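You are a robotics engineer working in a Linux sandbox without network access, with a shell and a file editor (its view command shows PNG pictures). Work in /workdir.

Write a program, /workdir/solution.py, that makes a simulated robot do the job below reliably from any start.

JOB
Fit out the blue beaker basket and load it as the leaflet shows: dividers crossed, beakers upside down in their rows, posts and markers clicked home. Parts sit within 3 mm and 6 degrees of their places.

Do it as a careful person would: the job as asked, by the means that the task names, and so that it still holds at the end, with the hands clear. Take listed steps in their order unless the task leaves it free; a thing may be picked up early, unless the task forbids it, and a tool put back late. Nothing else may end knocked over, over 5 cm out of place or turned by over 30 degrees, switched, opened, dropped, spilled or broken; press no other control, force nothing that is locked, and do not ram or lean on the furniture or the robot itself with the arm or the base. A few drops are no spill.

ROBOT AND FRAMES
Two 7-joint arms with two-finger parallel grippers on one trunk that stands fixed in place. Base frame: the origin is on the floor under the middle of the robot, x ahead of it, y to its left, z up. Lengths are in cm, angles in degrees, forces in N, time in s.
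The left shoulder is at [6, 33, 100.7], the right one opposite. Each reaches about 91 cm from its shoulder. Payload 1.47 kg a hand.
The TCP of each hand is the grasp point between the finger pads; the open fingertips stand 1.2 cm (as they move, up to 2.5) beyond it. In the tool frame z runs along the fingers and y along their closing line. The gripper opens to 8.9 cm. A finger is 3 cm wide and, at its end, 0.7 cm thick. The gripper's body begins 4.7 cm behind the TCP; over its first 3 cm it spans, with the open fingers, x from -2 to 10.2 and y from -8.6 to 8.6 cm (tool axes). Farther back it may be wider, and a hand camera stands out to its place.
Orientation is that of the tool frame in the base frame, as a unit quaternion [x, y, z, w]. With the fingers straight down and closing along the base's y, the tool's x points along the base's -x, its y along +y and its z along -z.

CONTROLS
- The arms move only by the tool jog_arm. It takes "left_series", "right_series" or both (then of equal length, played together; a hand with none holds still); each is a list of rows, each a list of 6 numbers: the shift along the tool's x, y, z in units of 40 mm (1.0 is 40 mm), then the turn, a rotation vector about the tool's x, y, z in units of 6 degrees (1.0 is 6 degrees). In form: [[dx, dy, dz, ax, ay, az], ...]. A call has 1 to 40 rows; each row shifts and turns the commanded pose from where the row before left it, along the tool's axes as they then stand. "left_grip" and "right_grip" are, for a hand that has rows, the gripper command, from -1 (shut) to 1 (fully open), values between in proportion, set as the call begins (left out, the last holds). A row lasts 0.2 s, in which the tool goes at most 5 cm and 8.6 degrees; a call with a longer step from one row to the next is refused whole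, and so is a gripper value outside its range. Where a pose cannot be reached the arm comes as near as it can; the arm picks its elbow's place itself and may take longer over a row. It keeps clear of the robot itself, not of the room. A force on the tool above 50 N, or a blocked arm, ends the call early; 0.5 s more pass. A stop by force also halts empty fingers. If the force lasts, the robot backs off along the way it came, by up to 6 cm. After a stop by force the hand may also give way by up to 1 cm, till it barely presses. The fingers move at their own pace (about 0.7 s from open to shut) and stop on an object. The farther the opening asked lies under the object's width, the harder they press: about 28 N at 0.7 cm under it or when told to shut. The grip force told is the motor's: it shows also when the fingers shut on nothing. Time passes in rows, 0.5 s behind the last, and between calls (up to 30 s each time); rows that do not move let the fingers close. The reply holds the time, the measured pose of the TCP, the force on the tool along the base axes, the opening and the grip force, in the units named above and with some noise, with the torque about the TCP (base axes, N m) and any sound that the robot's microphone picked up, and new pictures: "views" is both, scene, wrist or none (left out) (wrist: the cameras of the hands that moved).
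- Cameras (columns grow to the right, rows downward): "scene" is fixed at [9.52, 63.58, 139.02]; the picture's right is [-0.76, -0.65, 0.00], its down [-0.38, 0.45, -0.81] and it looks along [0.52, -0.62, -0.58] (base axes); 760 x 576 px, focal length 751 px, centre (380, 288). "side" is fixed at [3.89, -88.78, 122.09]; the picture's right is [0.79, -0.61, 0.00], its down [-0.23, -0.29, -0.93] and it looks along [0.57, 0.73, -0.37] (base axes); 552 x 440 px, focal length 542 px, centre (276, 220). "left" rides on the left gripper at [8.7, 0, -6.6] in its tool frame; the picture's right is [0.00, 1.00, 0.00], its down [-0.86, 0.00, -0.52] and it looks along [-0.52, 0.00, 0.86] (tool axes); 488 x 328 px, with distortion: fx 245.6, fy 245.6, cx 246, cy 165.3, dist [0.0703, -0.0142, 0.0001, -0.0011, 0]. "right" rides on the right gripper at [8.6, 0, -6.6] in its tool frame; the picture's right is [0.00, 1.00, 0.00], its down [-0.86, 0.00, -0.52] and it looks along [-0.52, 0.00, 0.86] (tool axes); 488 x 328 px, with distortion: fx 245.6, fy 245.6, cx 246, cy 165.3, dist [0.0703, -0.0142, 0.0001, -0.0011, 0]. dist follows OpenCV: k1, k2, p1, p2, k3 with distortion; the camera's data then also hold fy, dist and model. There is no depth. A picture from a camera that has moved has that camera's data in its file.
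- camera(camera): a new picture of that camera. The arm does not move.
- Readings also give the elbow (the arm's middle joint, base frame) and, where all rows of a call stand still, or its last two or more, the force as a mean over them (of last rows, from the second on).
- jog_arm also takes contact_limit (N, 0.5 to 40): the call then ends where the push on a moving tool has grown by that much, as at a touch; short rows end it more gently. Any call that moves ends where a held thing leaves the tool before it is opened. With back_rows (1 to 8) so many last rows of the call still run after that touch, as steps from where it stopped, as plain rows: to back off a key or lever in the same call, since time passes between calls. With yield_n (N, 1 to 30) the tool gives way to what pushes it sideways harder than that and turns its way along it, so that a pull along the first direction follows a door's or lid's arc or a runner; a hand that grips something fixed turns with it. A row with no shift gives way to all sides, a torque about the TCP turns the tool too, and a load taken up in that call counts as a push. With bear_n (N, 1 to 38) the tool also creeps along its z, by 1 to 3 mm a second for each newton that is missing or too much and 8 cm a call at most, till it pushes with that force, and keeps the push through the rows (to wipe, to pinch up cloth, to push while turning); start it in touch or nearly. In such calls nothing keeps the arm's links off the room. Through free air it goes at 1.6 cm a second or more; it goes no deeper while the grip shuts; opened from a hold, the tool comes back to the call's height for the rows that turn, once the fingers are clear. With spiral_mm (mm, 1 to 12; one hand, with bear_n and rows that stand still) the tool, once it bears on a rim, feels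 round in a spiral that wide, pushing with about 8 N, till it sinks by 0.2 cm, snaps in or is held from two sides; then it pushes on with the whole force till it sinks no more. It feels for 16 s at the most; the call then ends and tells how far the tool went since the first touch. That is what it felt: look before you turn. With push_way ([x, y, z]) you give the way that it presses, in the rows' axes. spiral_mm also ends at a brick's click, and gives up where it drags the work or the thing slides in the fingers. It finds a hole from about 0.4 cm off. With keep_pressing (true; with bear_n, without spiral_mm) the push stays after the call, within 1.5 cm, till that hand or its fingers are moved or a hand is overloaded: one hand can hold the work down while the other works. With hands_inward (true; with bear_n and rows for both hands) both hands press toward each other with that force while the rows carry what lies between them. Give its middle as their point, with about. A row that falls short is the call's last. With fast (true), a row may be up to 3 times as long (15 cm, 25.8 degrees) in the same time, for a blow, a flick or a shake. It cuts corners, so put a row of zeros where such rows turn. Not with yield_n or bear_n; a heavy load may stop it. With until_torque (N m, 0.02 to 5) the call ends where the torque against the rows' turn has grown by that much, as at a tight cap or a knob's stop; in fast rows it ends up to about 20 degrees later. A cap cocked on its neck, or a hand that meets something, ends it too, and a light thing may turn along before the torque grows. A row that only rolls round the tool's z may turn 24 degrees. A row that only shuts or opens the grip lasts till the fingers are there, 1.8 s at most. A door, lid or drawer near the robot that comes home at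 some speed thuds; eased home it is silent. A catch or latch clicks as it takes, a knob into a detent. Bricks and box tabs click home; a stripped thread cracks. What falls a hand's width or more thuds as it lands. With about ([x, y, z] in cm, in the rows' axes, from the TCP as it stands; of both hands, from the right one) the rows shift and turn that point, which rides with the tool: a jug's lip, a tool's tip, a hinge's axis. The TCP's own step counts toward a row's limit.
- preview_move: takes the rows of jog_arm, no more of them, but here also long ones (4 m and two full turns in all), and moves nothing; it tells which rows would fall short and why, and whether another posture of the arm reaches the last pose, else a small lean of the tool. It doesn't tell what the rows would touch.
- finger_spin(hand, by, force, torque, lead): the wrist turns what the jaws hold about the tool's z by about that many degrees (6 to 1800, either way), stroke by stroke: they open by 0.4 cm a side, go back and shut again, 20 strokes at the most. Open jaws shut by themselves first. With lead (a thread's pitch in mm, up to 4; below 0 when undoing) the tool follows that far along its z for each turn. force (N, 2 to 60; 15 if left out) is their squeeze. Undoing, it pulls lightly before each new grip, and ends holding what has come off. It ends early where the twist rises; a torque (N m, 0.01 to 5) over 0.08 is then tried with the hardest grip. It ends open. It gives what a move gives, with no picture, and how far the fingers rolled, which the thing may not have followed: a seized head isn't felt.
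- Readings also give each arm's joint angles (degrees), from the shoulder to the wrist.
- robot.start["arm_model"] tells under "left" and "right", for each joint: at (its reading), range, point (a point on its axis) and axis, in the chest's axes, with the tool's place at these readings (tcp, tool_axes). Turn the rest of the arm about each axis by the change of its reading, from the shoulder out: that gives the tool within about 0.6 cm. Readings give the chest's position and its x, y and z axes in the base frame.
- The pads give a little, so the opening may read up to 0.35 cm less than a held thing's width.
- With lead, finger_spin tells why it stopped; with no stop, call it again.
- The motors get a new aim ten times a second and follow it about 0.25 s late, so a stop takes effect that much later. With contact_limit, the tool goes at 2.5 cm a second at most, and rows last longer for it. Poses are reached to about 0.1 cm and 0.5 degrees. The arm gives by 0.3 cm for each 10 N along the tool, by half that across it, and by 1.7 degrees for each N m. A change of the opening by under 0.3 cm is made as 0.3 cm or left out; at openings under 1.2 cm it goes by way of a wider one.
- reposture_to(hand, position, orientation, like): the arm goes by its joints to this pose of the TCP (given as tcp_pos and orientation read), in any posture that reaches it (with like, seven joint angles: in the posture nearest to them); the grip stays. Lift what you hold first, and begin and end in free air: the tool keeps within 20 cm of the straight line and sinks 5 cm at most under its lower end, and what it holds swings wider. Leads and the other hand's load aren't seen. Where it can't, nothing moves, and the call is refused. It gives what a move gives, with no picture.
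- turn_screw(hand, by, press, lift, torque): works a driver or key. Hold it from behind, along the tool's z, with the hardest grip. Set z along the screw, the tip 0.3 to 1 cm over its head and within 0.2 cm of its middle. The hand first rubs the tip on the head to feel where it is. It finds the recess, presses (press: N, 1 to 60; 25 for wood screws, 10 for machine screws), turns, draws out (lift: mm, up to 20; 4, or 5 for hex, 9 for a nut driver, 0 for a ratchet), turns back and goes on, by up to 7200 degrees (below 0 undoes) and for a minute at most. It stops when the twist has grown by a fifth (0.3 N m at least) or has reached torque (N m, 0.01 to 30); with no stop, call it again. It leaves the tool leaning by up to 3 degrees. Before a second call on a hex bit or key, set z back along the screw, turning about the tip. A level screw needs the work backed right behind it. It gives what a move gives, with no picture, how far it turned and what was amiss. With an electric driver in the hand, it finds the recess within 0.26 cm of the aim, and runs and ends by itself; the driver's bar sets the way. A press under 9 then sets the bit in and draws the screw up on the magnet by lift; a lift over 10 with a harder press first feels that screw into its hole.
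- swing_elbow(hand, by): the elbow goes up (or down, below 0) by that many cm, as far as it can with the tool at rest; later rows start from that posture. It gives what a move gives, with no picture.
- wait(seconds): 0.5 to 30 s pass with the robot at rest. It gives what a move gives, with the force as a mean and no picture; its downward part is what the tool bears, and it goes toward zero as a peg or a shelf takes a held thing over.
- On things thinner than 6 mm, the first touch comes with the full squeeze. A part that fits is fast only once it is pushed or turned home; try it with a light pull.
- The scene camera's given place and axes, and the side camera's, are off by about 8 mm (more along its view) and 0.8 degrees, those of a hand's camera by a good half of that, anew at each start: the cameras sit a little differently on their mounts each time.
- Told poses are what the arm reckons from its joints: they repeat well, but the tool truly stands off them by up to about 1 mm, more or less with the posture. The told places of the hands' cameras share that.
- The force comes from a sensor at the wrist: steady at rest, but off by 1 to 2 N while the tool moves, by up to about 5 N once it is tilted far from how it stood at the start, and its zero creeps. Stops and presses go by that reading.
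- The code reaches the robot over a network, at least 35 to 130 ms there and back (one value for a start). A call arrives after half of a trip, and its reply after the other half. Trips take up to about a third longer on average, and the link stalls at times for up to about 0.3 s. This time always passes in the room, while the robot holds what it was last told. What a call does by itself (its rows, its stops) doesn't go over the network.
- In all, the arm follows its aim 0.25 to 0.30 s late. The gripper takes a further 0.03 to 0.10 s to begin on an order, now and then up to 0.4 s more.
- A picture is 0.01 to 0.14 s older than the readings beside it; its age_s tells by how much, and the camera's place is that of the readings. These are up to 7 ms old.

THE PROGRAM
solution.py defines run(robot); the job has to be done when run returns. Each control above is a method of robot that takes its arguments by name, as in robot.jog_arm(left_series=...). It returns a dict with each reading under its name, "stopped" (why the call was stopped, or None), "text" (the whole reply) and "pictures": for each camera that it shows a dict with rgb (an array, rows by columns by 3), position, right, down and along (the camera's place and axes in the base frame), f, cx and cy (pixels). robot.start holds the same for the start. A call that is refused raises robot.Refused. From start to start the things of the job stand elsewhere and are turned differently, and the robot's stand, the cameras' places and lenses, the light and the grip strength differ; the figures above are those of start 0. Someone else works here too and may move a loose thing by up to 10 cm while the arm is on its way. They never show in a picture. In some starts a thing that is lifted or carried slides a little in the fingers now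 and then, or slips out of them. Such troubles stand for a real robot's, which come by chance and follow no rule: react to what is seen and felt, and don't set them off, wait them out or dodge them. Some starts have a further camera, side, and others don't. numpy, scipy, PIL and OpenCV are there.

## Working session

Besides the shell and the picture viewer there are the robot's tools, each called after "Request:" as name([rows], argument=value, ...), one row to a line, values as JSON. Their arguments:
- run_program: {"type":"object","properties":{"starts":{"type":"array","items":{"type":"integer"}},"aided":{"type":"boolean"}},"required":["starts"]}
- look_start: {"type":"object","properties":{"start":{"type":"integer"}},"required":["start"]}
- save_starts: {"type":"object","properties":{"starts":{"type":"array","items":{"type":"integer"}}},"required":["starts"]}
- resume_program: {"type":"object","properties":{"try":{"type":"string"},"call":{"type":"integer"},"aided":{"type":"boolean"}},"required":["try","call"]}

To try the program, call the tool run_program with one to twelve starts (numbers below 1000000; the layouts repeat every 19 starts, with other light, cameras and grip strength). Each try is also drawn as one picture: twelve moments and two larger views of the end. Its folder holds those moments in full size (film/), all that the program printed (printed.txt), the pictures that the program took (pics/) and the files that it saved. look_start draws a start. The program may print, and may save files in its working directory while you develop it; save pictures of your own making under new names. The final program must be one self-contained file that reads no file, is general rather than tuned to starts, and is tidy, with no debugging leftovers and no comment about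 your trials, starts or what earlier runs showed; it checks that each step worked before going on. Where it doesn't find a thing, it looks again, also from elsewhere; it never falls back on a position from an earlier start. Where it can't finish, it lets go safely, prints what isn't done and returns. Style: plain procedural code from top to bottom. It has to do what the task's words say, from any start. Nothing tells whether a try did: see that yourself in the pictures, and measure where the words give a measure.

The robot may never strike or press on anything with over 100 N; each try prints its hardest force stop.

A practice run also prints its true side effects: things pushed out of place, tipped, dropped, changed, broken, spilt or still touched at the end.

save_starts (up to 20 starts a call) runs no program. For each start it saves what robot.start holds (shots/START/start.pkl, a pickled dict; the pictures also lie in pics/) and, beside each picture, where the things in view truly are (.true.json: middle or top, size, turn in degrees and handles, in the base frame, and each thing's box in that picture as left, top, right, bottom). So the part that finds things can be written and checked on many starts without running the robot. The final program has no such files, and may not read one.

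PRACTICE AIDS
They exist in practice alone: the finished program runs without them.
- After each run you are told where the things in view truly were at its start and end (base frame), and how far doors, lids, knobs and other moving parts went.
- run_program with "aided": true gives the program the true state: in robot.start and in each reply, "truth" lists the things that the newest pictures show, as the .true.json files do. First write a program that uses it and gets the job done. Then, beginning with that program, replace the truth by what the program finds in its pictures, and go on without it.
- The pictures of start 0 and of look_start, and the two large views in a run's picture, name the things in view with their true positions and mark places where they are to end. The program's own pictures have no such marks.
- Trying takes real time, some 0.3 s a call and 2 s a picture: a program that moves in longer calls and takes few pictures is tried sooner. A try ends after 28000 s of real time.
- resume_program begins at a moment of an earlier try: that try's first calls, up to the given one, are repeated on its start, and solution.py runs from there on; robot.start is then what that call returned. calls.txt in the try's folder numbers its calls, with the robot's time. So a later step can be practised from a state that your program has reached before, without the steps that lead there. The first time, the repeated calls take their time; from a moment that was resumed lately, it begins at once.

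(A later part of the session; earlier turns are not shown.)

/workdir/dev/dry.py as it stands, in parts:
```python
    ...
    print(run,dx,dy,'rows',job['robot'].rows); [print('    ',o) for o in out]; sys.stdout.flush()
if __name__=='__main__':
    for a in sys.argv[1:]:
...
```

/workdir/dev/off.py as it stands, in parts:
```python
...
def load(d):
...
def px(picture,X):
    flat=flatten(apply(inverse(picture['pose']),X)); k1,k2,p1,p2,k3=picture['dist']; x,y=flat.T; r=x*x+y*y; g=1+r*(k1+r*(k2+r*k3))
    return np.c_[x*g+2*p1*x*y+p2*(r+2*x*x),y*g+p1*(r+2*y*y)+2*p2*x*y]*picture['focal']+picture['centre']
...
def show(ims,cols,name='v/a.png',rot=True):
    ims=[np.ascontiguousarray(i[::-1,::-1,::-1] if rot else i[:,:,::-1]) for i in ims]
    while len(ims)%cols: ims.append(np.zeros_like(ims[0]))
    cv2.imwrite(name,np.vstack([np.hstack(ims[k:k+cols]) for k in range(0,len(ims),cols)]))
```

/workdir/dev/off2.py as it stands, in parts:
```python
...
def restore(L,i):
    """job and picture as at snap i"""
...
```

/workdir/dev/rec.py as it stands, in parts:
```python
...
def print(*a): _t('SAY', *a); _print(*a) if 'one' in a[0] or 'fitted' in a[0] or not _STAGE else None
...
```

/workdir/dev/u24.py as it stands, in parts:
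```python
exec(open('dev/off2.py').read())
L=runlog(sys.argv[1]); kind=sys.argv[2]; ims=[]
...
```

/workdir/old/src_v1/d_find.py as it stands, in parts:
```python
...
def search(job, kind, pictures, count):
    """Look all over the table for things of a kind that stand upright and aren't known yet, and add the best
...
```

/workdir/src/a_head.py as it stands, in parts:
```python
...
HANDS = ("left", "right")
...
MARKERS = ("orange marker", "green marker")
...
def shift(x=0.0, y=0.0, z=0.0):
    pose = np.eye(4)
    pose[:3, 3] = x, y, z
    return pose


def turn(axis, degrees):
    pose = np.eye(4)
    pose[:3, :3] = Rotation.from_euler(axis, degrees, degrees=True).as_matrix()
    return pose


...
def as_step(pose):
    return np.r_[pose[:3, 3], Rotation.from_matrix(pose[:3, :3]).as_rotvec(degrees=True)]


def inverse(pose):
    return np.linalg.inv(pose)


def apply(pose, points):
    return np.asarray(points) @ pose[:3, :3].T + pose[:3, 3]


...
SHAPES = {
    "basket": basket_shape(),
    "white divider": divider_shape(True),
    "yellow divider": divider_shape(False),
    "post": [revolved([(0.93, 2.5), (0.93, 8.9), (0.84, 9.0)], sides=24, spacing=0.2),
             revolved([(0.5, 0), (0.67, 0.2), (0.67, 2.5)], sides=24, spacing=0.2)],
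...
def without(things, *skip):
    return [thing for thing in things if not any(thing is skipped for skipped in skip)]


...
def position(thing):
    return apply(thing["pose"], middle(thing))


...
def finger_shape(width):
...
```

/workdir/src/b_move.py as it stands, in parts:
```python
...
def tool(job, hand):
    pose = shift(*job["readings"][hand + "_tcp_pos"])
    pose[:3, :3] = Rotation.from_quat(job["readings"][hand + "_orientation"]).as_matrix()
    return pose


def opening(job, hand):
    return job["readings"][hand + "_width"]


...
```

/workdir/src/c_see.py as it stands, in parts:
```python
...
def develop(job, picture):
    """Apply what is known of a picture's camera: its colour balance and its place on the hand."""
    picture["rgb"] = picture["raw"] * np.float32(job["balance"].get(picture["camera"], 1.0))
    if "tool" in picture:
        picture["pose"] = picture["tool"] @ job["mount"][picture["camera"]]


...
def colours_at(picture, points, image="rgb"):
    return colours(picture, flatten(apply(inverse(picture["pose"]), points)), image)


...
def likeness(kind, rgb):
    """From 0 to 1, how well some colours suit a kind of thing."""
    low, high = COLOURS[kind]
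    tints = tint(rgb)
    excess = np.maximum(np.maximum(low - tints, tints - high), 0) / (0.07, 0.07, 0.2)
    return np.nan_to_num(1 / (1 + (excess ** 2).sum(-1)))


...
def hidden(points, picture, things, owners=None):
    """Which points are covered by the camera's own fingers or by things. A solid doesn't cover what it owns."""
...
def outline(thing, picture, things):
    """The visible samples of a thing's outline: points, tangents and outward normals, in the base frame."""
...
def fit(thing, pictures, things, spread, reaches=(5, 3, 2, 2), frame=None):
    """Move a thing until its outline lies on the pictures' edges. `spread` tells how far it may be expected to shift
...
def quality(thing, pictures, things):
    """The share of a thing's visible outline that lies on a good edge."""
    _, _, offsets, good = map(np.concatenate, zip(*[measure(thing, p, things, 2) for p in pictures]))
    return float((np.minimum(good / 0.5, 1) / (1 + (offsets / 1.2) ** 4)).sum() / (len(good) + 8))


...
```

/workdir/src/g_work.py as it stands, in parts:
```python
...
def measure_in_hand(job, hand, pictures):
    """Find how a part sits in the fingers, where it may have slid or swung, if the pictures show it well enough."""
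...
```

```bash
cd /workdir && grep -h "press_home" runs/01[3-8]*/trace.txt | grep done; cat > dev/u25.py <<'EOF'
exec(open('dev/off2.py').read())
data=[]
for d in sorted(glob.glob('runs/01[4-9]*')):
    L=pickle.load(open(d+'/log.pkl','rb')); sn=L[2]
    for i,e in enumerate(sn):
        held=[t for t in e['things'] if t[2] and t[0] in MARKERS]
        if held and e['who'] in ('look_before_placing','set_down') and sn[i-1]['who']=='take':
            job,p=restore(L,i)
            h=[h for h in HANDS if job['held'][h] is not None]
            if not h or h[0]!=p['camera'] or opening(job,h[0])<1.3: continue
            p.pop('truth'); job['readings']={k:v for k,v in job['readings'].items() if k.startswith(('left_','right_'))}
            for t in job['things']: t.pop('shape')
            p['raw']=p['raw'].astype(np.uint8); p.pop('rgb'); p['own'][0].pop('shape')
            data.append((d[5:]+':%d'%i,job,p,h[0]))
pickle.dump(data,open('v/held.pkl','wb')); print(len(data))
EOF
python dev/u25.py; cat > dev/u26.py <<'EOF'
exec(open('dev/off2.py').read())
def items():
    for name,job,p,h in pickle.load(open('v/held.pkl','rb')):
        for t in job['things']: t['shape']=SHAPES[t['kind']]
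        p['raw']=p['raw'].astype(np.float32); develop(job,p); p['own'][0]['shape']=finger_shape(round(opening(job,h),1))
        yield name,job,p,h
def crop(p,c,things,text,img=None,S=3,H=40):
    im=cv2.resize(np.clip(255*(np.clip(p['rgb'] if img is None else img,0,255)/255)**.7,0,255).astype(np.uint8),None,fx=S,fy=S,interpolation=cv2.INTER_CUBIC)
    for t,col in things:
        for u,v in (px(p,outline(t,p,[])[0])+.5)*S-.5: cv2.circle(im,(int(round(u)),int(round(v))),0,col,-1)
    u,v=((px(p,c[None])[0]+.5)*S).astype(int); R=H*S; W=int(R*.7); im=cv2.copyMakeBorder(im,R,R,W,W,0)[max(v,0):max(v,0)+2*R,max(u,0):max(u,0)+2*W]
    im=np.ascontiguousarray(im[::-1,::-1])
    for k,s in enumerate(text.split('|')): cv2.putText(im,s,(2,12+13*k),0,.4,(255,255,0),1)
    return im
if __name__=='__main__':
    ims=[]
    for name,job,p,h in items():
        t=job['held'][h]; t0=dict(t); q0=quality(t,[p],without(job['things'],t))
        measure_in_hand(job,h,[p]); q=quality(t,[p],without(job['things'],t))
        d=as_step(inverse(t0['pose']@shift(z=1.1))@t['pose']@shift(z=1.1))
        s='%s %s q %.2f>%.2f d %.2f a %.0f'%(name,'F' if 'fallen' in t else '',q0,q,np.linalg.norm(d[:3]),np.linalg.norm(d[3:]))
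        if q<.68 or np.linalg.norm(d[:3])>.15: print(s); ims.append(crop(p,position(t0),[(t0,(0,255,255)),(t,(255,0,255))],name[2:].replace('start','')+'|%.2f>%.2f'%(q0,q)))
    show(ims[:40],8,rot=False)
EOF
python dev/u26.py
```

```text
[776 1349s]  done press_home False
[568 956s]  done press_home False
[669 1169s]  done press_home False
76
014_start18:104 F q 0.52>0.53 d 0.16 a 1
014_start3:201  q 0.46>0.46 d 0.03 a 0
014_start9:115  q 0.13>0.66 d 1.50 a 27
014_start9:177 F q 0.73>0.75 d 0.18 a 1
015_start66:75 F q 0.67>0.79 d 0.33 a 0
015_start68:82 F q 0.60>0.51 d 0.08 a 1
015_start68:87 F q 0.50>0.51 d 0.07 a 1
015_start74:74 F q 0.33>0.33 d 0.00 a 0
015_start75:113 F q 0.43>0.46 d 0.08 a 0
015_start75:115  q 0.51>0.52 d 0.05 a 0
016_start64:68  q 0.48>0.50 d 0.03 a 0
016_start64:70  q 0.47>0.47 d 0.01 a 0
016_start67:77  q 0.49>0.70 d 1.74 a 31
016_start67:80  q 0.43>0.50 d 0.11 a 0
016_start87:74  q 0.55>0.56 d 0.07 a 0
016_start87:79 F q 0.45>0.46 d 0.18 a 1
016_start94:72  q 0.41>0.59 d 0.14 a 0
016_start94:74  q 0.37>0.59 d 0.13 a 0
017_start31:64  q 0.58>0.58 d 0.03 a 0
017_start31:66  q 0.59>0.59 d 0.03 a 0
017_start36:16  q 0.54>0.54 d 0.01 a 0
017_start36:78  q 0.57>0.56 d 0.03 a 0
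018_start21:71  q 0.54>0.55 d 0.04 a 0
018_start21:73  q 0.50>0.51 d 0.01 a 0
018_start23:82  q 0.67>0.66 d 0.04 a 0
018_start23:84  q 0.48>0.49 d 0.04 a 0
018_start26:75  q 0.45>0.50 d 0.07 a 0
018_start26:77  q 0.45>0.46 d 0.07 a 0
018_start28:66  q 0.54>0.54 d 0.00 a 0
018_start28:80 F q 0.69>0.77 d 0.17 a 1
018_start29:72  q 0.52>0.53 d 0.01 a 0
018_start29:74  q 0.64>0.67 d 0.04 a 0
018_start49:75 F q 0.66>0.67 d 0.10 a 1
018_start49:77 F q 0.46>0.49 d 0.20 a 1
018_start49:94 F q 0.06>0.48 d 0.41 a 0
018_start49:139 F q 0.72>0.75 d 0.15 a 0
```

View /workdir/v/a.png

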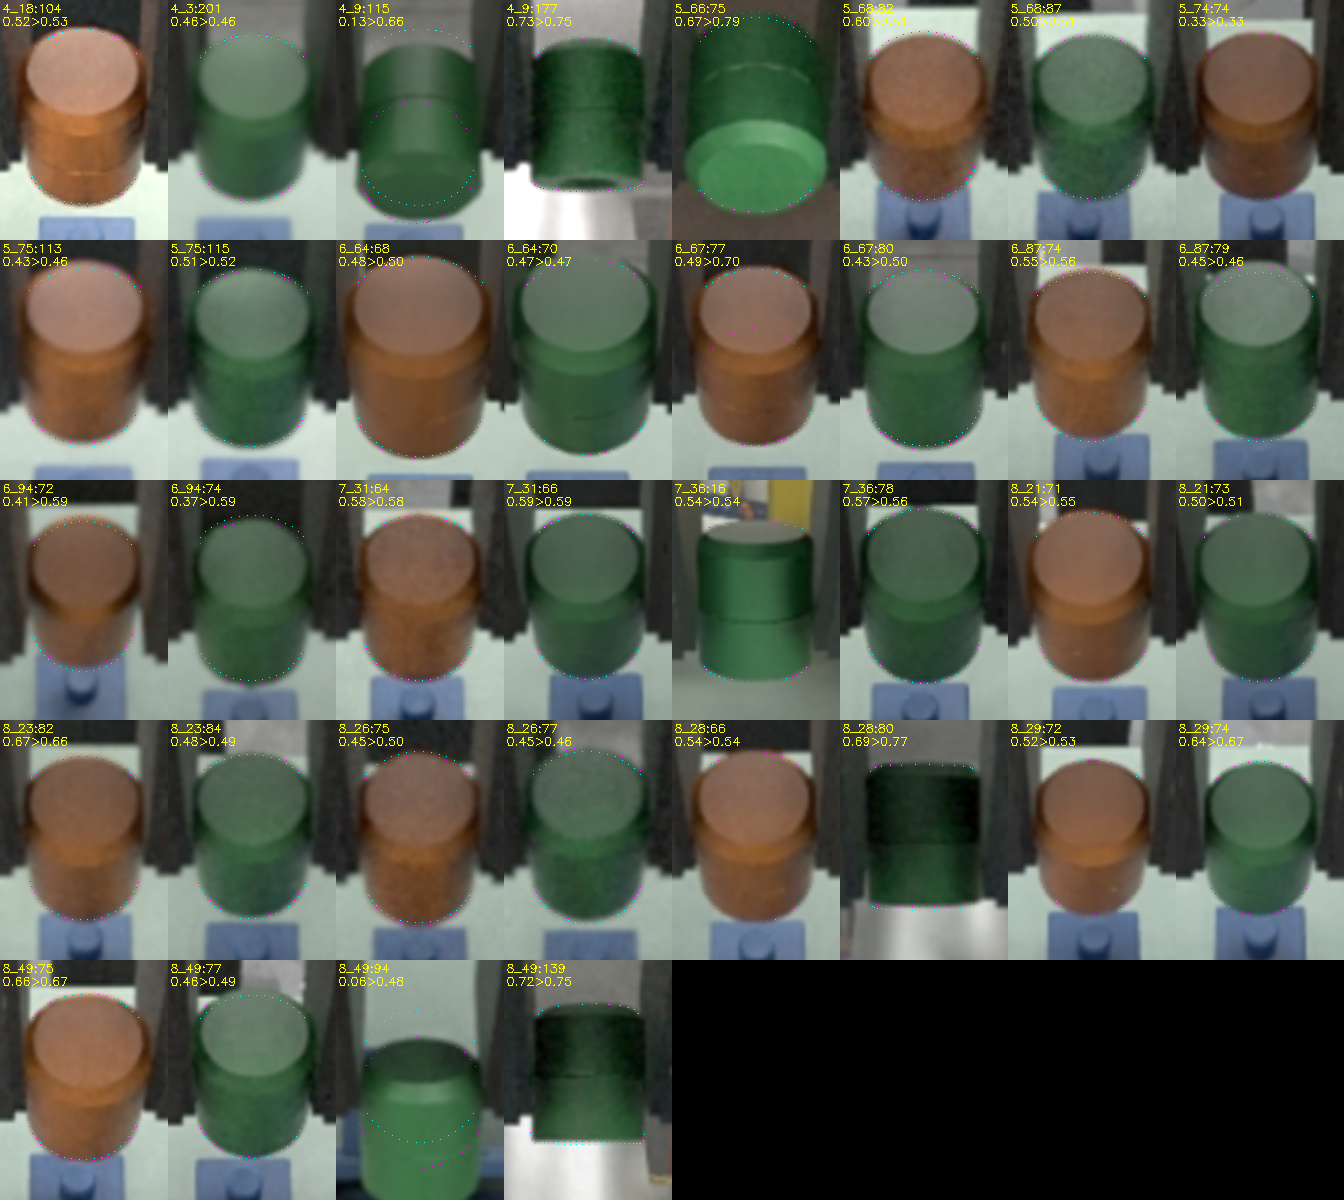

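```bash
cd /workdir && for d in runs/01[3-8]*; do grep -h " grip [lr] 1.8" $d/trace.txt | awk '{s+=$NF;n++} END{if(n)printf "%.1f ", s/n}'; done; echo; grep -h "SEAT True.*snap" runs/01[3-8]*/trace.txt | sed 's/.*F \[//; s/\].*//' | awk '{print int($3/3)*3}' | sort -n | uniq -c | tr '\n' ';'; echo; cat > dev/u27.py <<'EOF'
exec(open('dev/u26.py').read().split("if __name__")[0])
def overhang(thing, picture):
    """The share of a part's colour, along the picture's upright line through it, that lies outside its outline."""
    centre = apply(inverse(picture["pose"]), position(thing))
    strip = apply(picture["pose"], 1.5 * (centre + [(x, y, 0) for x in (-0.4, 0, 0.4) for y in np.arange(-3, 3, 0.05)]))
    coloured = strip[likeness(thing["kind"], colours_at(picture, strip)) > 0.6]
    return 1 - hidden(coloured, {**picture, "own": []}, [thing]).sum() / (len(coloured) + 1), len(coloured)
out=[]
for name,job,p,h in items():
    t=job['held'][h]; a=overhang(t,p)
    frame = tool(job, h) @ shift(z=1.2); frame = frame @ turn("y", np.degrees(np.arctan2(frame[2, 0], frame[2, 2])))
    spread=(0.3, 0.03, 0.4, 0.3, 4.0, 0.3) if 'fallen' in t else (0.05, 0.03, 0.2, 0.3, 0.6, 0.3)
    q=fit(t,[p],without(job['things'],t),spread,(10,6,3,2),frame); b=overhang(t,p)
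    out.append((b[0],'%s q %.2f %.2f>%.2f n %d'%(name,q,a[0],b[0],b[1])))
for o in sorted(out)[::-1][:14]: print(o[1])
print(np.median([o[0] for o in out]))
EOF
python dev/u27.py
```

```text
27.5 26.9 26.0 28.0 27.9 28.0 28.0 26.8 24.8 28.3 28.0 27.8 27.9 27.8 27.6 27.7 27.8 27.9 27.9 25.9 27.0 27.8 28.0 27.7 27.8 21.7 27.9 25.8 27.8 20.8 27.7 25.0 21.9 27.8 28.0 26.9 
      8 0;      3 9;     15 12;     62 15;     89 18;     36 21;      4 24;
018_start49:94 q 0.48 0.41>0.24 n 159
015_start74:74 q 0.21 0.01>0.02 n 82
016_start67:77 q 0.49 0.02>0.02 n 98
015_start75:113 q 0.46 0.01>0.01 n 83
014_start3:201 q 0.46 0.01>0.01 n 84
016_start87:79 q 0.46 0.01>0.01 n 86
015_start68:87 q 0.51 0.01>0.01 n 87
016_start67:80 q 0.50 0.01>0.01 n 91
015_start75:115 q 0.52 0.01>0.01 n 91
014_start18:104 q 0.53 0.01>0.01 n 91
016_start64:70 q 0.47 0.01>0.01 n 92
016_start64:68 q 0.50 0.01>0.01 n 93
018_start26:75 q 0.50 0.01>0.01 n 94
018_start49:77 q 0.49 0.01>0.01 n 95
0.00716855087358681
```

```bash
cd /workdir && python - <<'EOF'
import glob,re
n=0
for f in sorted(glob.glob('runs/01[4-8]*/trace.txt')):
    L=open(f).read().split('\n')
    for i,(a,b) in enumerate(zip(L,L[1:])):
        if 'fit measure_in_hand' in a and 'fit measure_in_hand' in b and 'marker' not in a:
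            qa,qb=[float(re.search(r' q (\S+)',x).group(1)) for x in (a,b)]; n+=1
            if qb-0.2>qa and qb>0.45 or qa<0.3: print(f[5:16],a.split(']')[0],a.split('in_hand ')[1].split(' q ')[0],qa,a.split('T')[-1][-32:] if ' T ' in a else '','|',qb,b.split('T')[-1][-32:] if ' T ' in b else '')
print(n)
EOF
grep -h "SEAT True.*snap" runs/01[3-8]*/trace.txt | sed 's/.*off \[//; s/\].*//' | awk '{printf "%.1f\n", $3}' | sort -n | uniq -c | tr '\n' ';'
```

```text
018_start23 [267 411s white beaker 0.18 [ 1.61 -2.39  1.77] tilt 143/180 | 0.6 [-0.01  0.09  0.13] tilt 143/144
21
      2 -0.5;      1 -0.3;      6 -0.2;     14 -0.1;     22 -0.0;     48 0.0;    109 0.1;     13 0.2;      2 0.3;
```

```bash
cd /workdir && wc -l src/*.py && cat src/g_work.py
```

```text
   309 src/a_head.py
   253 src/b_move.py
   253 src/c_see.py
   281 src/d_find.py
   261 src/e_plan.py
   233 src/f_look.py
   441 src/g_work.py
  2031 total


# ---------------------------------------------------------------- taking and placing

def holds(job, hand):
    """Whether the fingers are as far apart as the held part is wide."""
    width = job["held"][hand]["grip"]["width"]
    return max(0.15, width - 0.65) < opening(job, hand) < width + 0.9


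def close_on(job, hand, thing, grip):
    """Shut the fingers on a part, which centres itself between them. Tells whether they hold it."""
    miss = as_step(inverse(tool(job, hand)) @ thing["pose"] @ grip["pose"])
    set_fingers(job, hand, 0)
    thing["in hand"], thing["grip"] = nudge(miss * (1, 0, 1, 0, 1, 0)) @ inverse(grip["pose"]), grip
    job["held"][hand] = thing
    return holds(job, hand)


def let_go(job, hand):
    """Open the fingers and draw them back."""
    thing, job["held"][hand] = job["held"][hand], None
    set_fingers(job, hand, thing["grip"]["open"])
    glide(job, hand, [backed(job["aim"][hand], 4.5)], 1.2)


def take(job, plan):
    """Check that a part is where it was seen, grip it and lift it. Tells what went wrong, or None."""
    hand, thing, grip = plan["hand"], plan["thing"], plan["grip"]
    fallen = "fallen" in thing
    thing["pose"] = thing["came from"] = plan["start"]
    vacate(job, thing)
    watched = thing["kind"] in DIVIDERS and hand == "right" and not fallen
    if not watched:
        park(job, other(hand))
    set_fingers(job, hand, grip["open"])
    job["failed"][hand].append(thing["pose"] @ grip["pose"])
    trouble = travel(job, hand, backed(thing["pose"] @ grip["pose"], APPROACH))
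    if trouble or not in_reach(job, hand, [thing["pose"] @ grip["pose"]]):
        return trouble or NO_WAY
    if watched:
        stand_by(job, "left", thing["kind"])
    before, picture = position(thing), snap(job, hand)
    spread = (0.3, 0.3, 0.06, 1.0, 1.0, 1.0) if fallen else (0.3, 0.3, 0, 0, 0, 1.0 if thing["kind"] in DIVIDERS else 0)
    if showing(thing, [picture], job["things"], 20):
        match = fit(thing, [picture], job["things"], spread, (8, 5, 3, 2))
        if match < (0.25 if fallen else 0.4) or np.linalg.norm(position(thing) - before) > 0.6:
            return "not where it was seen"
    pose = thing["pose"] @ grip["pose"]
    touched = glide(job, hand, [backed(pose, 4.0), backed(pose, -0.15 if fallen else 0)], 0.4, contact_limit=4)
    if touched and np.linalg.norm(tool(job, hand)[:3, 3] - pose[:3, 3]) > (0.9 if fallen else 0.5):
        glide(job, hand, [backed(pose, APPROACH)], 1.2)
        return "the fingers met something"
    if close_on(job, hand, thing, grip):
        glide(job, hand, [raised(job["aim"][hand], 3.0)], 0.6)
    if not holds(job, hand):
        return "lost"
    if thing["kind"] in MARKERS and opening(job, hand) > grip["width"] + 0.14:
        return "askew in the fingers"
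    job["failed"][hand].pop()
    return None


def stand_by(job, hand, kind):
    """Bring a hand to where its camera sees both the basket and a part that hangs over it, a divider from its side."""
    yaw = 10 if kind == "white divider" else 50
    go_and_face(job, hand, job["basket"]["pose"][:3, 3] + (0, 0, 7), 38, -yaw if hand == "left" else yaw, 20)


def measure_in_hand(job, hand, pictures):
    """Find how a part sits in the fingers, where it may have slid or swung, if the pictures show it well enough."""
    thing, frame = job["held"][hand], tool(job, hand) @ shift(z=1.2)
    frame = frame @ turn("y", np.degrees(np.arctan2(frame[2, 0], frame[2, 2])))
    loosely = (0.3, 0.03, 0.4, 0.3, 4.0 if "fallen" in thing else 1.5, 0.3)
    spread = loosely if "fallen" in thing or len(pictures) > 1 else (0.05, 0.03, 0.2, 0.3, 0.6, 0.3)
    others, tries = without(job["things"], thing), [dict(thing)]
    marks = [fit(tries[0], pictures, others, spread, (10, 6, 3, 2), frame)]
    if marks[0] < 0.5:
        slides = np.arange(-2, 2.1, 0.4)
        steps = [(x, 0, z, 0, angle, 0) for x in slides for z in slides for angle in range(-45, 46, 3)]
        tries.append({**thing, "pose": best_pose(thing, frame @ nudge(steps) @ inverse(frame) @ thing["pose"], pictures, others, 0.3)})
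        marks.append(fit(tries[1], pictures, others, loosely, (6, 4, 3, 2), frame) - 0.2)
    if max(marks) > 0.25:
        thing["pose"] = tries[np.argmax(marks)]["pose"]
        thing["in hand"] = inverse(tool(job, hand)) @ thing["pose"]


def look_before_placing(job, hand, from_both):
    """Measure the basket and the part that hangs over it, with the other hand's camera too if need be.
    Tells whether the basket was found."""
    pictures = [snap(job, hand)]
    found = follow_basket(job, pictures)
    if from_both or not found:
        stand_by(job, other(hand), job["held"][hand]["kind"])
        side, basket = snap(job, other(hand)), dict(job["basket"])
        side["own"].append(hand_at(tool(job, hand), opening(job, hand)))
        pictures.append(side)
        if not found:
            found = find_basket_again(job, pictures)
        elif fit(basket, [side], without(job["things"], job["basket"]), [0.2] * 6) > 0.5:
            side["pose"] = job["basket"]["pose"] @ inverse(basket["pose"]) @ side["pose"]
    measure_in_hand(job, hand, pictures)
    return found


def carry(job, hand, pose):
    """Bring the held part to a pose. Tells what went wrong, or None."""
    trouble = travel(job, hand, pose @ inverse(job["held"][hand]["in hand"]))
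    return trouble if holds(job, hand) else "lost"


def lead(job, hand, pose, step, limit):
    """Lead the held part straight to a pose, or until it touches. Tells why it stopped short, or None."""
    return glide(job, hand, [pose @ inverse(job["held"][hand]["in hand"])], step, contact_limit=limit)


def height_over(job, hand, goal):
    return job["held"][hand]["pose"][2, 3] - goal[2, 3]


def ease_off(job, hand):
    """Stop pressing down."""
    if np.linalg.norm(force(job, hand)) > 4:
        glide(job, hand, [tool(job, hand)], 0.5)


def seat_beaker(job, hand, goal, attempt):
    """Stand a beaker on the basket's floor; do it over if the arm has come down a little to one side."""
    aim = goal
    for _ in range(3):
        if lead(job, hand, raised(aim, 0.8), 0.5, 4) or not lead(job, hand, raised(aim, -0.7), 0.2, 3):
            break
        miss = position(job["held"][hand])[:2] - goal[:2, 3]
        if np.linalg.norm(miss) < 0.09:
            break
        aim = shift(*-0.7 * miss) @ aim
    return height_over(job, hand, goal) < 0.6


def seat_divider(job, hand, goal, attempt):
    """A white divider has square corners and little play: one corner goes into its groove first and up to the wall."""
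    rim, play = WALL_TOP - FLOOR, 0.45 if attempt % 3 else 0.2
    goal = goal @ shift(0, (0, 0, 0.12, -0.12)[attempt % 4])
    if job["held"][hand]["kind"] == "white divider":
        way = np.sign(goal[1, 0] * (goal[0, 3] - job["basket"]["pose"][0, 3]))
        corner = shift(12.03 * way)
        tilt = corner @ turn("y", 3 * way) @ inverse(corner)
        for rise in (rim + 0.8, rim - 0.7):
            if lead(job, hand, goal @ shift(-play * way, 0, rise) @ tilt, 0.4, 4):
                return False
        lead(job, hand, goal @ shift(play * way, 0, rim - 0.7) @ tilt, 0.1, 4)
        goal = goal @ shift((play - 0.1) * way)
        if lead(job, hand, raised(goal, rim - 0.7), 0.15, 4):
            return False
    if not lead(job, hand, raised(goal, 0.8), 0.3, 7):
        lead(job, hand, raised(goal, -0.5), 0.15, 5)
    return height_over(job, hand, goal) < 0.35


def click_home(job, hand, goal, attempt):
    """Set a post into its socket or a marker onto its stud, feeling for it if need be, and push until it snaps.
    The hand gives way sideways, so as not to drag the basket along."""
    job["heard"], entered = "", 1.8 if job["held"][hand]["kind"] == "post" else 0.9
    lead(job, hand, raised(goal, 0.3), 0.25, 10)
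    if height_over(job, hand, goal) > entered and attempt > 1:
        jog(job, hand, [[0.0] * 6] * 3, bear_n=10, spiral_mm=4, push_way=(-tool(job, hand)[2, :3]).tolist())
        job["aim"][hand] = tool(job, hand)
    for _ in range(7):
        going_in = holds(job, hand) and -0.9 < height_over(job, hand, goal) < entered
        if "snap" in job["heard"] or not going_in or force(job, hand)[2] > 28:
            break
        glide(job, hand, [shift(*0.035 * force(job, hand)[:2], -0.45) @ job["aim"][hand]], 0.15)
    return "snap" in job["heard"]


def press_home(job, hand, thing):
    """Where the grip is too weak for the snap, let go and push on the part's top with the shut fingers."""
    let_go(job, hand)
    set_fingers(job, hand, 0)
    top = shift(*apply(thing["pose"], (0, 0, HEIGHT[thing["kind"]]))) @ pointing(heading(job["aim"][hand]), 0)
    if not glide(job, hand, [raised(top, fingertips(0) + 2.5)], 1.0):
        glide(job, hand, [raised(top, fingertips(0) - 3.0)], 0.2, contact_limit=35)
    glide(job, hand, [raised(job["aim"][hand], 4.0)], 1.2)
    return "snap" in job["heard"]


def put(job, hand, place, twist):
    """Take the held part to its place, turned about its axis by `twist`, and seat it. Tells what went wrong, or None."""
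    thing = job["held"][hand]
    seat = {"divider": seat_divider, "beaker": seat_beaker}.get(family(thing["kind"]), click_home)
    trouble = None
    for attempt in range(6):
        above = raised(goal_of(job, place) @ twist, HOVER[family(thing["kind"])])
        if trouble == "not seated":
            glide(job, hand, [above @ inverse(thing["in hand"])], 0.8)
        trouble = carry(job, hand, above)
        if trouble == NO_WAY:
            job["failed"][hand].append(goal_of(job, place) @ twist @ inverse(thing["in hand"]))
        if trouble:
            return trouble
        found = look_before_placing(job, hand, thing["kind"] in DIVIDERS or attempt > 1)
        if not (found and holds(job, hand)):
            return "lost" if found else "basket not found"
        goal = goal_of(job, place) @ twist
        if clearances([goal @ inverse(thing["in hand"])], hand_skin(thing["grip"]["width"]), without(job["things"], thing))[0] < -0.3:
            return "askew in the fingers"
        if np.linalg.norm(position(thing)[:2] - goal[:2, 3]) > 1.0 or lean(thing["pose"]) > 6:
            continue
        seated = seat(job, hand, goal, attempt)
        ease_off(job, hand)
        if not holds(job, hand):
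            return "lost"
        if seated:
            let_go(job, hand)
            return finish(job, hand, thing, place)
        if seat is click_home and attempt > 1 and height_over(job, hand, goal) < 0.3:
            thing["pose"] = goal
            return finish(job, hand, thing, place) if press_home(job, hand, thing) else "no click"
        trouble = "not seated"
    return trouble or "basket keeps moving"


def finish(job, hand, thing, place):
    """Enter a seated part as being in its place; a beaker only if a picture shows it well within the limits there."""
    thing.pop("fallen", None)
    if thing["kind"] not in BEAKERS:
        thing["pose"], place["thing"] = goal_of(job, place), thing
        return None
    picture = snap(job, hand)
    follow_basket(job, [picture])
    thing["pose"] = shift(*position(thing)[:2], goal_of(job, place)[2, 3])
    if fit(thing, [picture], job["things"], (0.3, 0.3, 0, 0, 0, 0), (6, 4, 2, 2)) < 0.35:
        return "not standing in its cell"
    check_beakers(job)
    return None


def set_down(job, hand, pose):
    """Lower the held part at a pose until it touches, and let it go. Tells what went wrong, or None."""
    thing = job["held"][hand]
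    trouble = carry(job, hand, raised(pose, 3.0))
    if trouble:
        return trouble
    measure_in_hand(job, hand, [snap(job, hand)])
    lead(job, hand, raised(pose, -1.0), 0.2, 3)
    let_go(job, hand)
    if lean(pose) > 1 or np.linalg.norm(thing["pose"][:3, 3] - pose[:3, 3]) > 0.7:
        return "laid down"
    thing["pose"] = shift(*position(thing)[:2], pose[2, 3])
    thing.pop("fallen", None)
    return None


def give_up_hold(job, hand):
    """Free a hand after trouble: put what it holds back where it came from, or else down where it is."""
    thing = job["held"][hand]
    if holds(job, hand):
        glide(job, hand, [raised(job["aim"][hand], 3.0)], 0.8)
        carry(job, hand, raised(thing["came from"], 3.0))
    if holds(job, hand):
        drop = apply(thing["pose"], part_skin(thing["kind"]))[:, 2].min() - job["level"]
        lead(job, hand, raised(thing["pose"], -drop - 0.5), 0.3, 3)
    let_go(job, hand)


def hand_over(job, giver, finishing):
    """Pass the held part to the other hand. Tells what went wrong, or None."""
    taker, thing = other(giver), job["held"][giver]
    held = inverse(thing["in hand"])
    passed = next(filter(None, (plan_pass(job, giver, thing, held, thing["grip"]["open"], finishing, twice) for twice in (False, True))), None)
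    if passed is None:
        return "no way to pass it on"
    grip = passed[1]
    set_fingers(job, taker, grip["open"])
    trouble = "no place to meet"
    for pose in itertools.islice(meetings(job, thing, {giver: held, taker: grip["pose"]}), 0, 40, 8):
        park(job, taker)
        trouble = carry(job, giver, pose) or travel(job, taker, pose @ grip["pose"] @ shift(z=-APPROACH - 1))
        if trouble in (None, "lost"):
            break
    if trouble:
        return trouble
    pictures = [snap(job, hand) for hand in HANDS]
    for picture, hand in zip(pictures, HANDS[::-1]):
        picture["own"].append(hand_at(tool(job, hand), opening(job, hand)))
    if not holds(job, giver):
        return "lost"
    measure_in_hand(job, giver, pictures)
    pose = thing["pose"] @ grip["pose"]
    if glide(job, taker, [pose @ shift(z=-5), pose], 0.5, contact_limit=4) or not close_on(job, taker, dict(thing), grip):
        job["held"][taker] = None
        set_fingers(job, taker, grip["open"])
        glide(job, taker, [pose @ shift(z=-APPROACH)], 1.2)
        return "the other hand missed it"
    job["held"][giver] = None
    set_fingers(job, giver, thing["grip"]["open"])
    thing.update(job["held"][taker])
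    job["held"][taker] = thing
    glide(job, giver, [job["aim"][giver] @ shift(z=-APPROACH)], 1.2)
    park(job, giver)
    return None if holds(job, taker) else "lost"


def relay(job, plan, place):
    """Pick a part up, pass it from hand to hand until one can place it, and place it. Tells what went wrong, or None."""
    hand, thing = plan["hand"], plan["thing"]
    trouble = take(job, plan)
    for _ in range(3):
        trouble = trouble or hand_over(job, hand, plan["finishing"])
        if trouble:
            return trouble
        hand, goal = other(hand), goal_of(job, place)
        ends, costs, _ = stances(job, hand, thing, [goal], thing["grip"], without(job["things"], thing))
        if thing["grip"]["placing"] and len(ends):
            return put(job, hand, place, inverse(goal) @ ends[costs.argmin()])
    return "no grip to place it with"


def move(job, plan):
    return take(job, plan) or set_down(job, plan["hand"], plan["end"])


def in_the_way(job, place):
    """The loose parts that take up room in a place or over it."""
    points = apply(goal_of(job, place), part_skin(place["kind"]))
    points = np.concatenate([points + (0, 0, rise) for rise in (0, 3, 6)])
    return [thing for thing in loose(job) if gaps(points, [thing]).min() < 0.3]


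def neighbours(job, thing):
    """The beakers and loose markers that stand close around a part, the nearest first."""
    movable = [near for near in without(job["things"], thing) if near["kind"] in BEAKERS]
    movable += [near for near in without(loose(job), thing) if near["kind"] in MARKERS]
    distances = [gaps(apply(thing["pose"], part_skin(thing["kind"])), [near], 6.0).min() for near in movable]
    return [movable[k] for k in np.argsort(distances) if distances[k] < 5]


def hemmed_in(job):
    """A way to move a marker aside that the hands could no longer get at once the basket is loaded, or None."""
    later = without(job["things"], *[thing for thing in loose(job) if thing["kind"] not in MARKERS])
    later += [new_thing(place["kind"], goal_of(job, place)) for place in job["places"] if place["kind"] not in MARKERS]
    for place in job["places"]:
        for marker in loose(job, place["kind"]) if place["kind"] in MARKERS else ():
            direct = plan_move(job, [marker], [goal_of(job, place)], later)
            if not direct or direct["cost"] > 6:
                plan = plan_aside(job, marker, goal_of(job, place), later)
                if plan:
                    return plan
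    return None


def work_on(job, place):
    """One step toward filling a place. Gives the part that it dealt with, and what went wrong or None."""
    job["stances"] = {}
    blockers, choices, goal = in_the_way(job, place), loose(job, place["kind"]), goal_of(job, place)
    plan = hemmed_in(job) if place is job["places"][0] and place["tries"] < 4 else None
    if plan:
        return plan["thing"], move(job, plan)
    for blocker in blockers:
        if blocker["kind"] != place["kind"] or len(blockers) > 1:
            plan = plan_aside(job, blocker) or plan_laying(job, blocker)
            if plan:
                return blocker, move(job, plan)
    fallen = [thing for thing in choices if "fallen" in thing]
    choices = [thing for thing in blockers if thing["kind"] == place["kind"]][:1] or fallen[:1] or choices
    if not choices:
        place["tries"] += 2
        return None, "not found"
    plan = plan_move(job, choices, [goal], job["things"], ("right",)) if place["kind"] in DIVIDERS else None
    plan = plan or plan_move(job, choices, [goal], job["things"])
    if plan and (plan["cost"] < 7 or "fallen" not in plan["thing"]):
        return plan["thing"], take(job, plan) or put(job, plan["hand"], place, inverse(goal) @ plan["end"])
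    return rescue(job, choices[0], place, plan)


def rescue(job, thing, place, direct):
    """One step for a part that no hand can well take straight to its place. Gives the same as work_on."""
    goal = goal_of(job, place)
    plan = plan_aside(job, thing, goal)
    if plan:
        return thing, move(job, plan)
    plan = plan_relay(job, thing, goal) if thing["kind"] not in MARKERS else None
    if plan:
        return thing, relay(job, plan, place)
    if direct:
        return thing, take(job, direct) or put(job, direct["hand"], place, inverse(goal) @ direct["end"])
    plan = plan_laying(job, thing)
    plan = plan or next(filter(None, (plan_aside(job, neighbour) for neighbour in neighbours(job, thing))), None)
    if plan:
        return plan["thing"], move(job, plan)
    place["tries"] += 2
    return thing, "out of reach"


def recover(job, thing, place):
    """After trouble with a part: free the hands, and find out how things stand."""
    for hand in HANDS:
        if job["held"][hand] is not None:
            give_up_hold(job, hand)
    if thing is not None:
        forget(job, thing)
    look_again(job, job["last seen"].get((thing or place)["kind"], job["centre"]), 20 * (place["tries"] % 3))


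def fill_places(job):
    """Work on the first open place until it is filled or has been tried too often, and so on."""
    while True:
        place = next((place for place in job["places"] if place["thing"] is None and place["tries"] < MOST_TRIES), None)
        if place is None:
            return
        while place["thing"] is None and place["tries"] < MOST_TRIES:
            place["tries"] += 1
            try:
                thing, trouble = work_on(job, place)
            except job["robot"].Refused as refusal:
                thing, trouble = None, str(refusal)
            if trouble:
                print(f"{place['kind']}: {trouble}")
            if trouble and (trouble != NO_WAY or any(job["held"].values())):
                recover(job, thing, place)


def run(robot):
    job = {"robot": robot, "readings": dict(robot.start), "heard": "", "balance": {}, "things": [], "places": places(),
           "held": dict.fromkeys(HANDS), "failed": {hand: [] for hand in HANDS}, "last seen": {}, "chance": np.random.default_rng(0)}
    job["aim"] = {hand: tool(job, hand) for hand in HANDS}
    job["mount"] = {hand: inverse(tool(job, hand)) @ told_pose(robot.start["pictures"][hand]) for hand in HANDS}
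    job["shoulder"] = {hand: np.add(robot.start["chest position"], robot.start["arm_model"][hand]["point"][1]) for hand in HANDS}
    if survey(job):
        for _ in range(3):
            fill_places(job)
            pictures = look_about(job, OVERVIEWS)
            follow_basket(job, pictures)
            check_known(job, pictures)
            check_beakers(job)
            if all(place["thing"] is not None or place["tries"] >= MOST_TRIES for place in job["places"]):
                break
    for hand in HANDS:
        park(job, hand)
    undone = [place["kind"] for place in job["places"] if place["thing"] is None]
    print("Not done: " + ", ".join(undone) if undone else "The basket is fitted out and loaded.")
```

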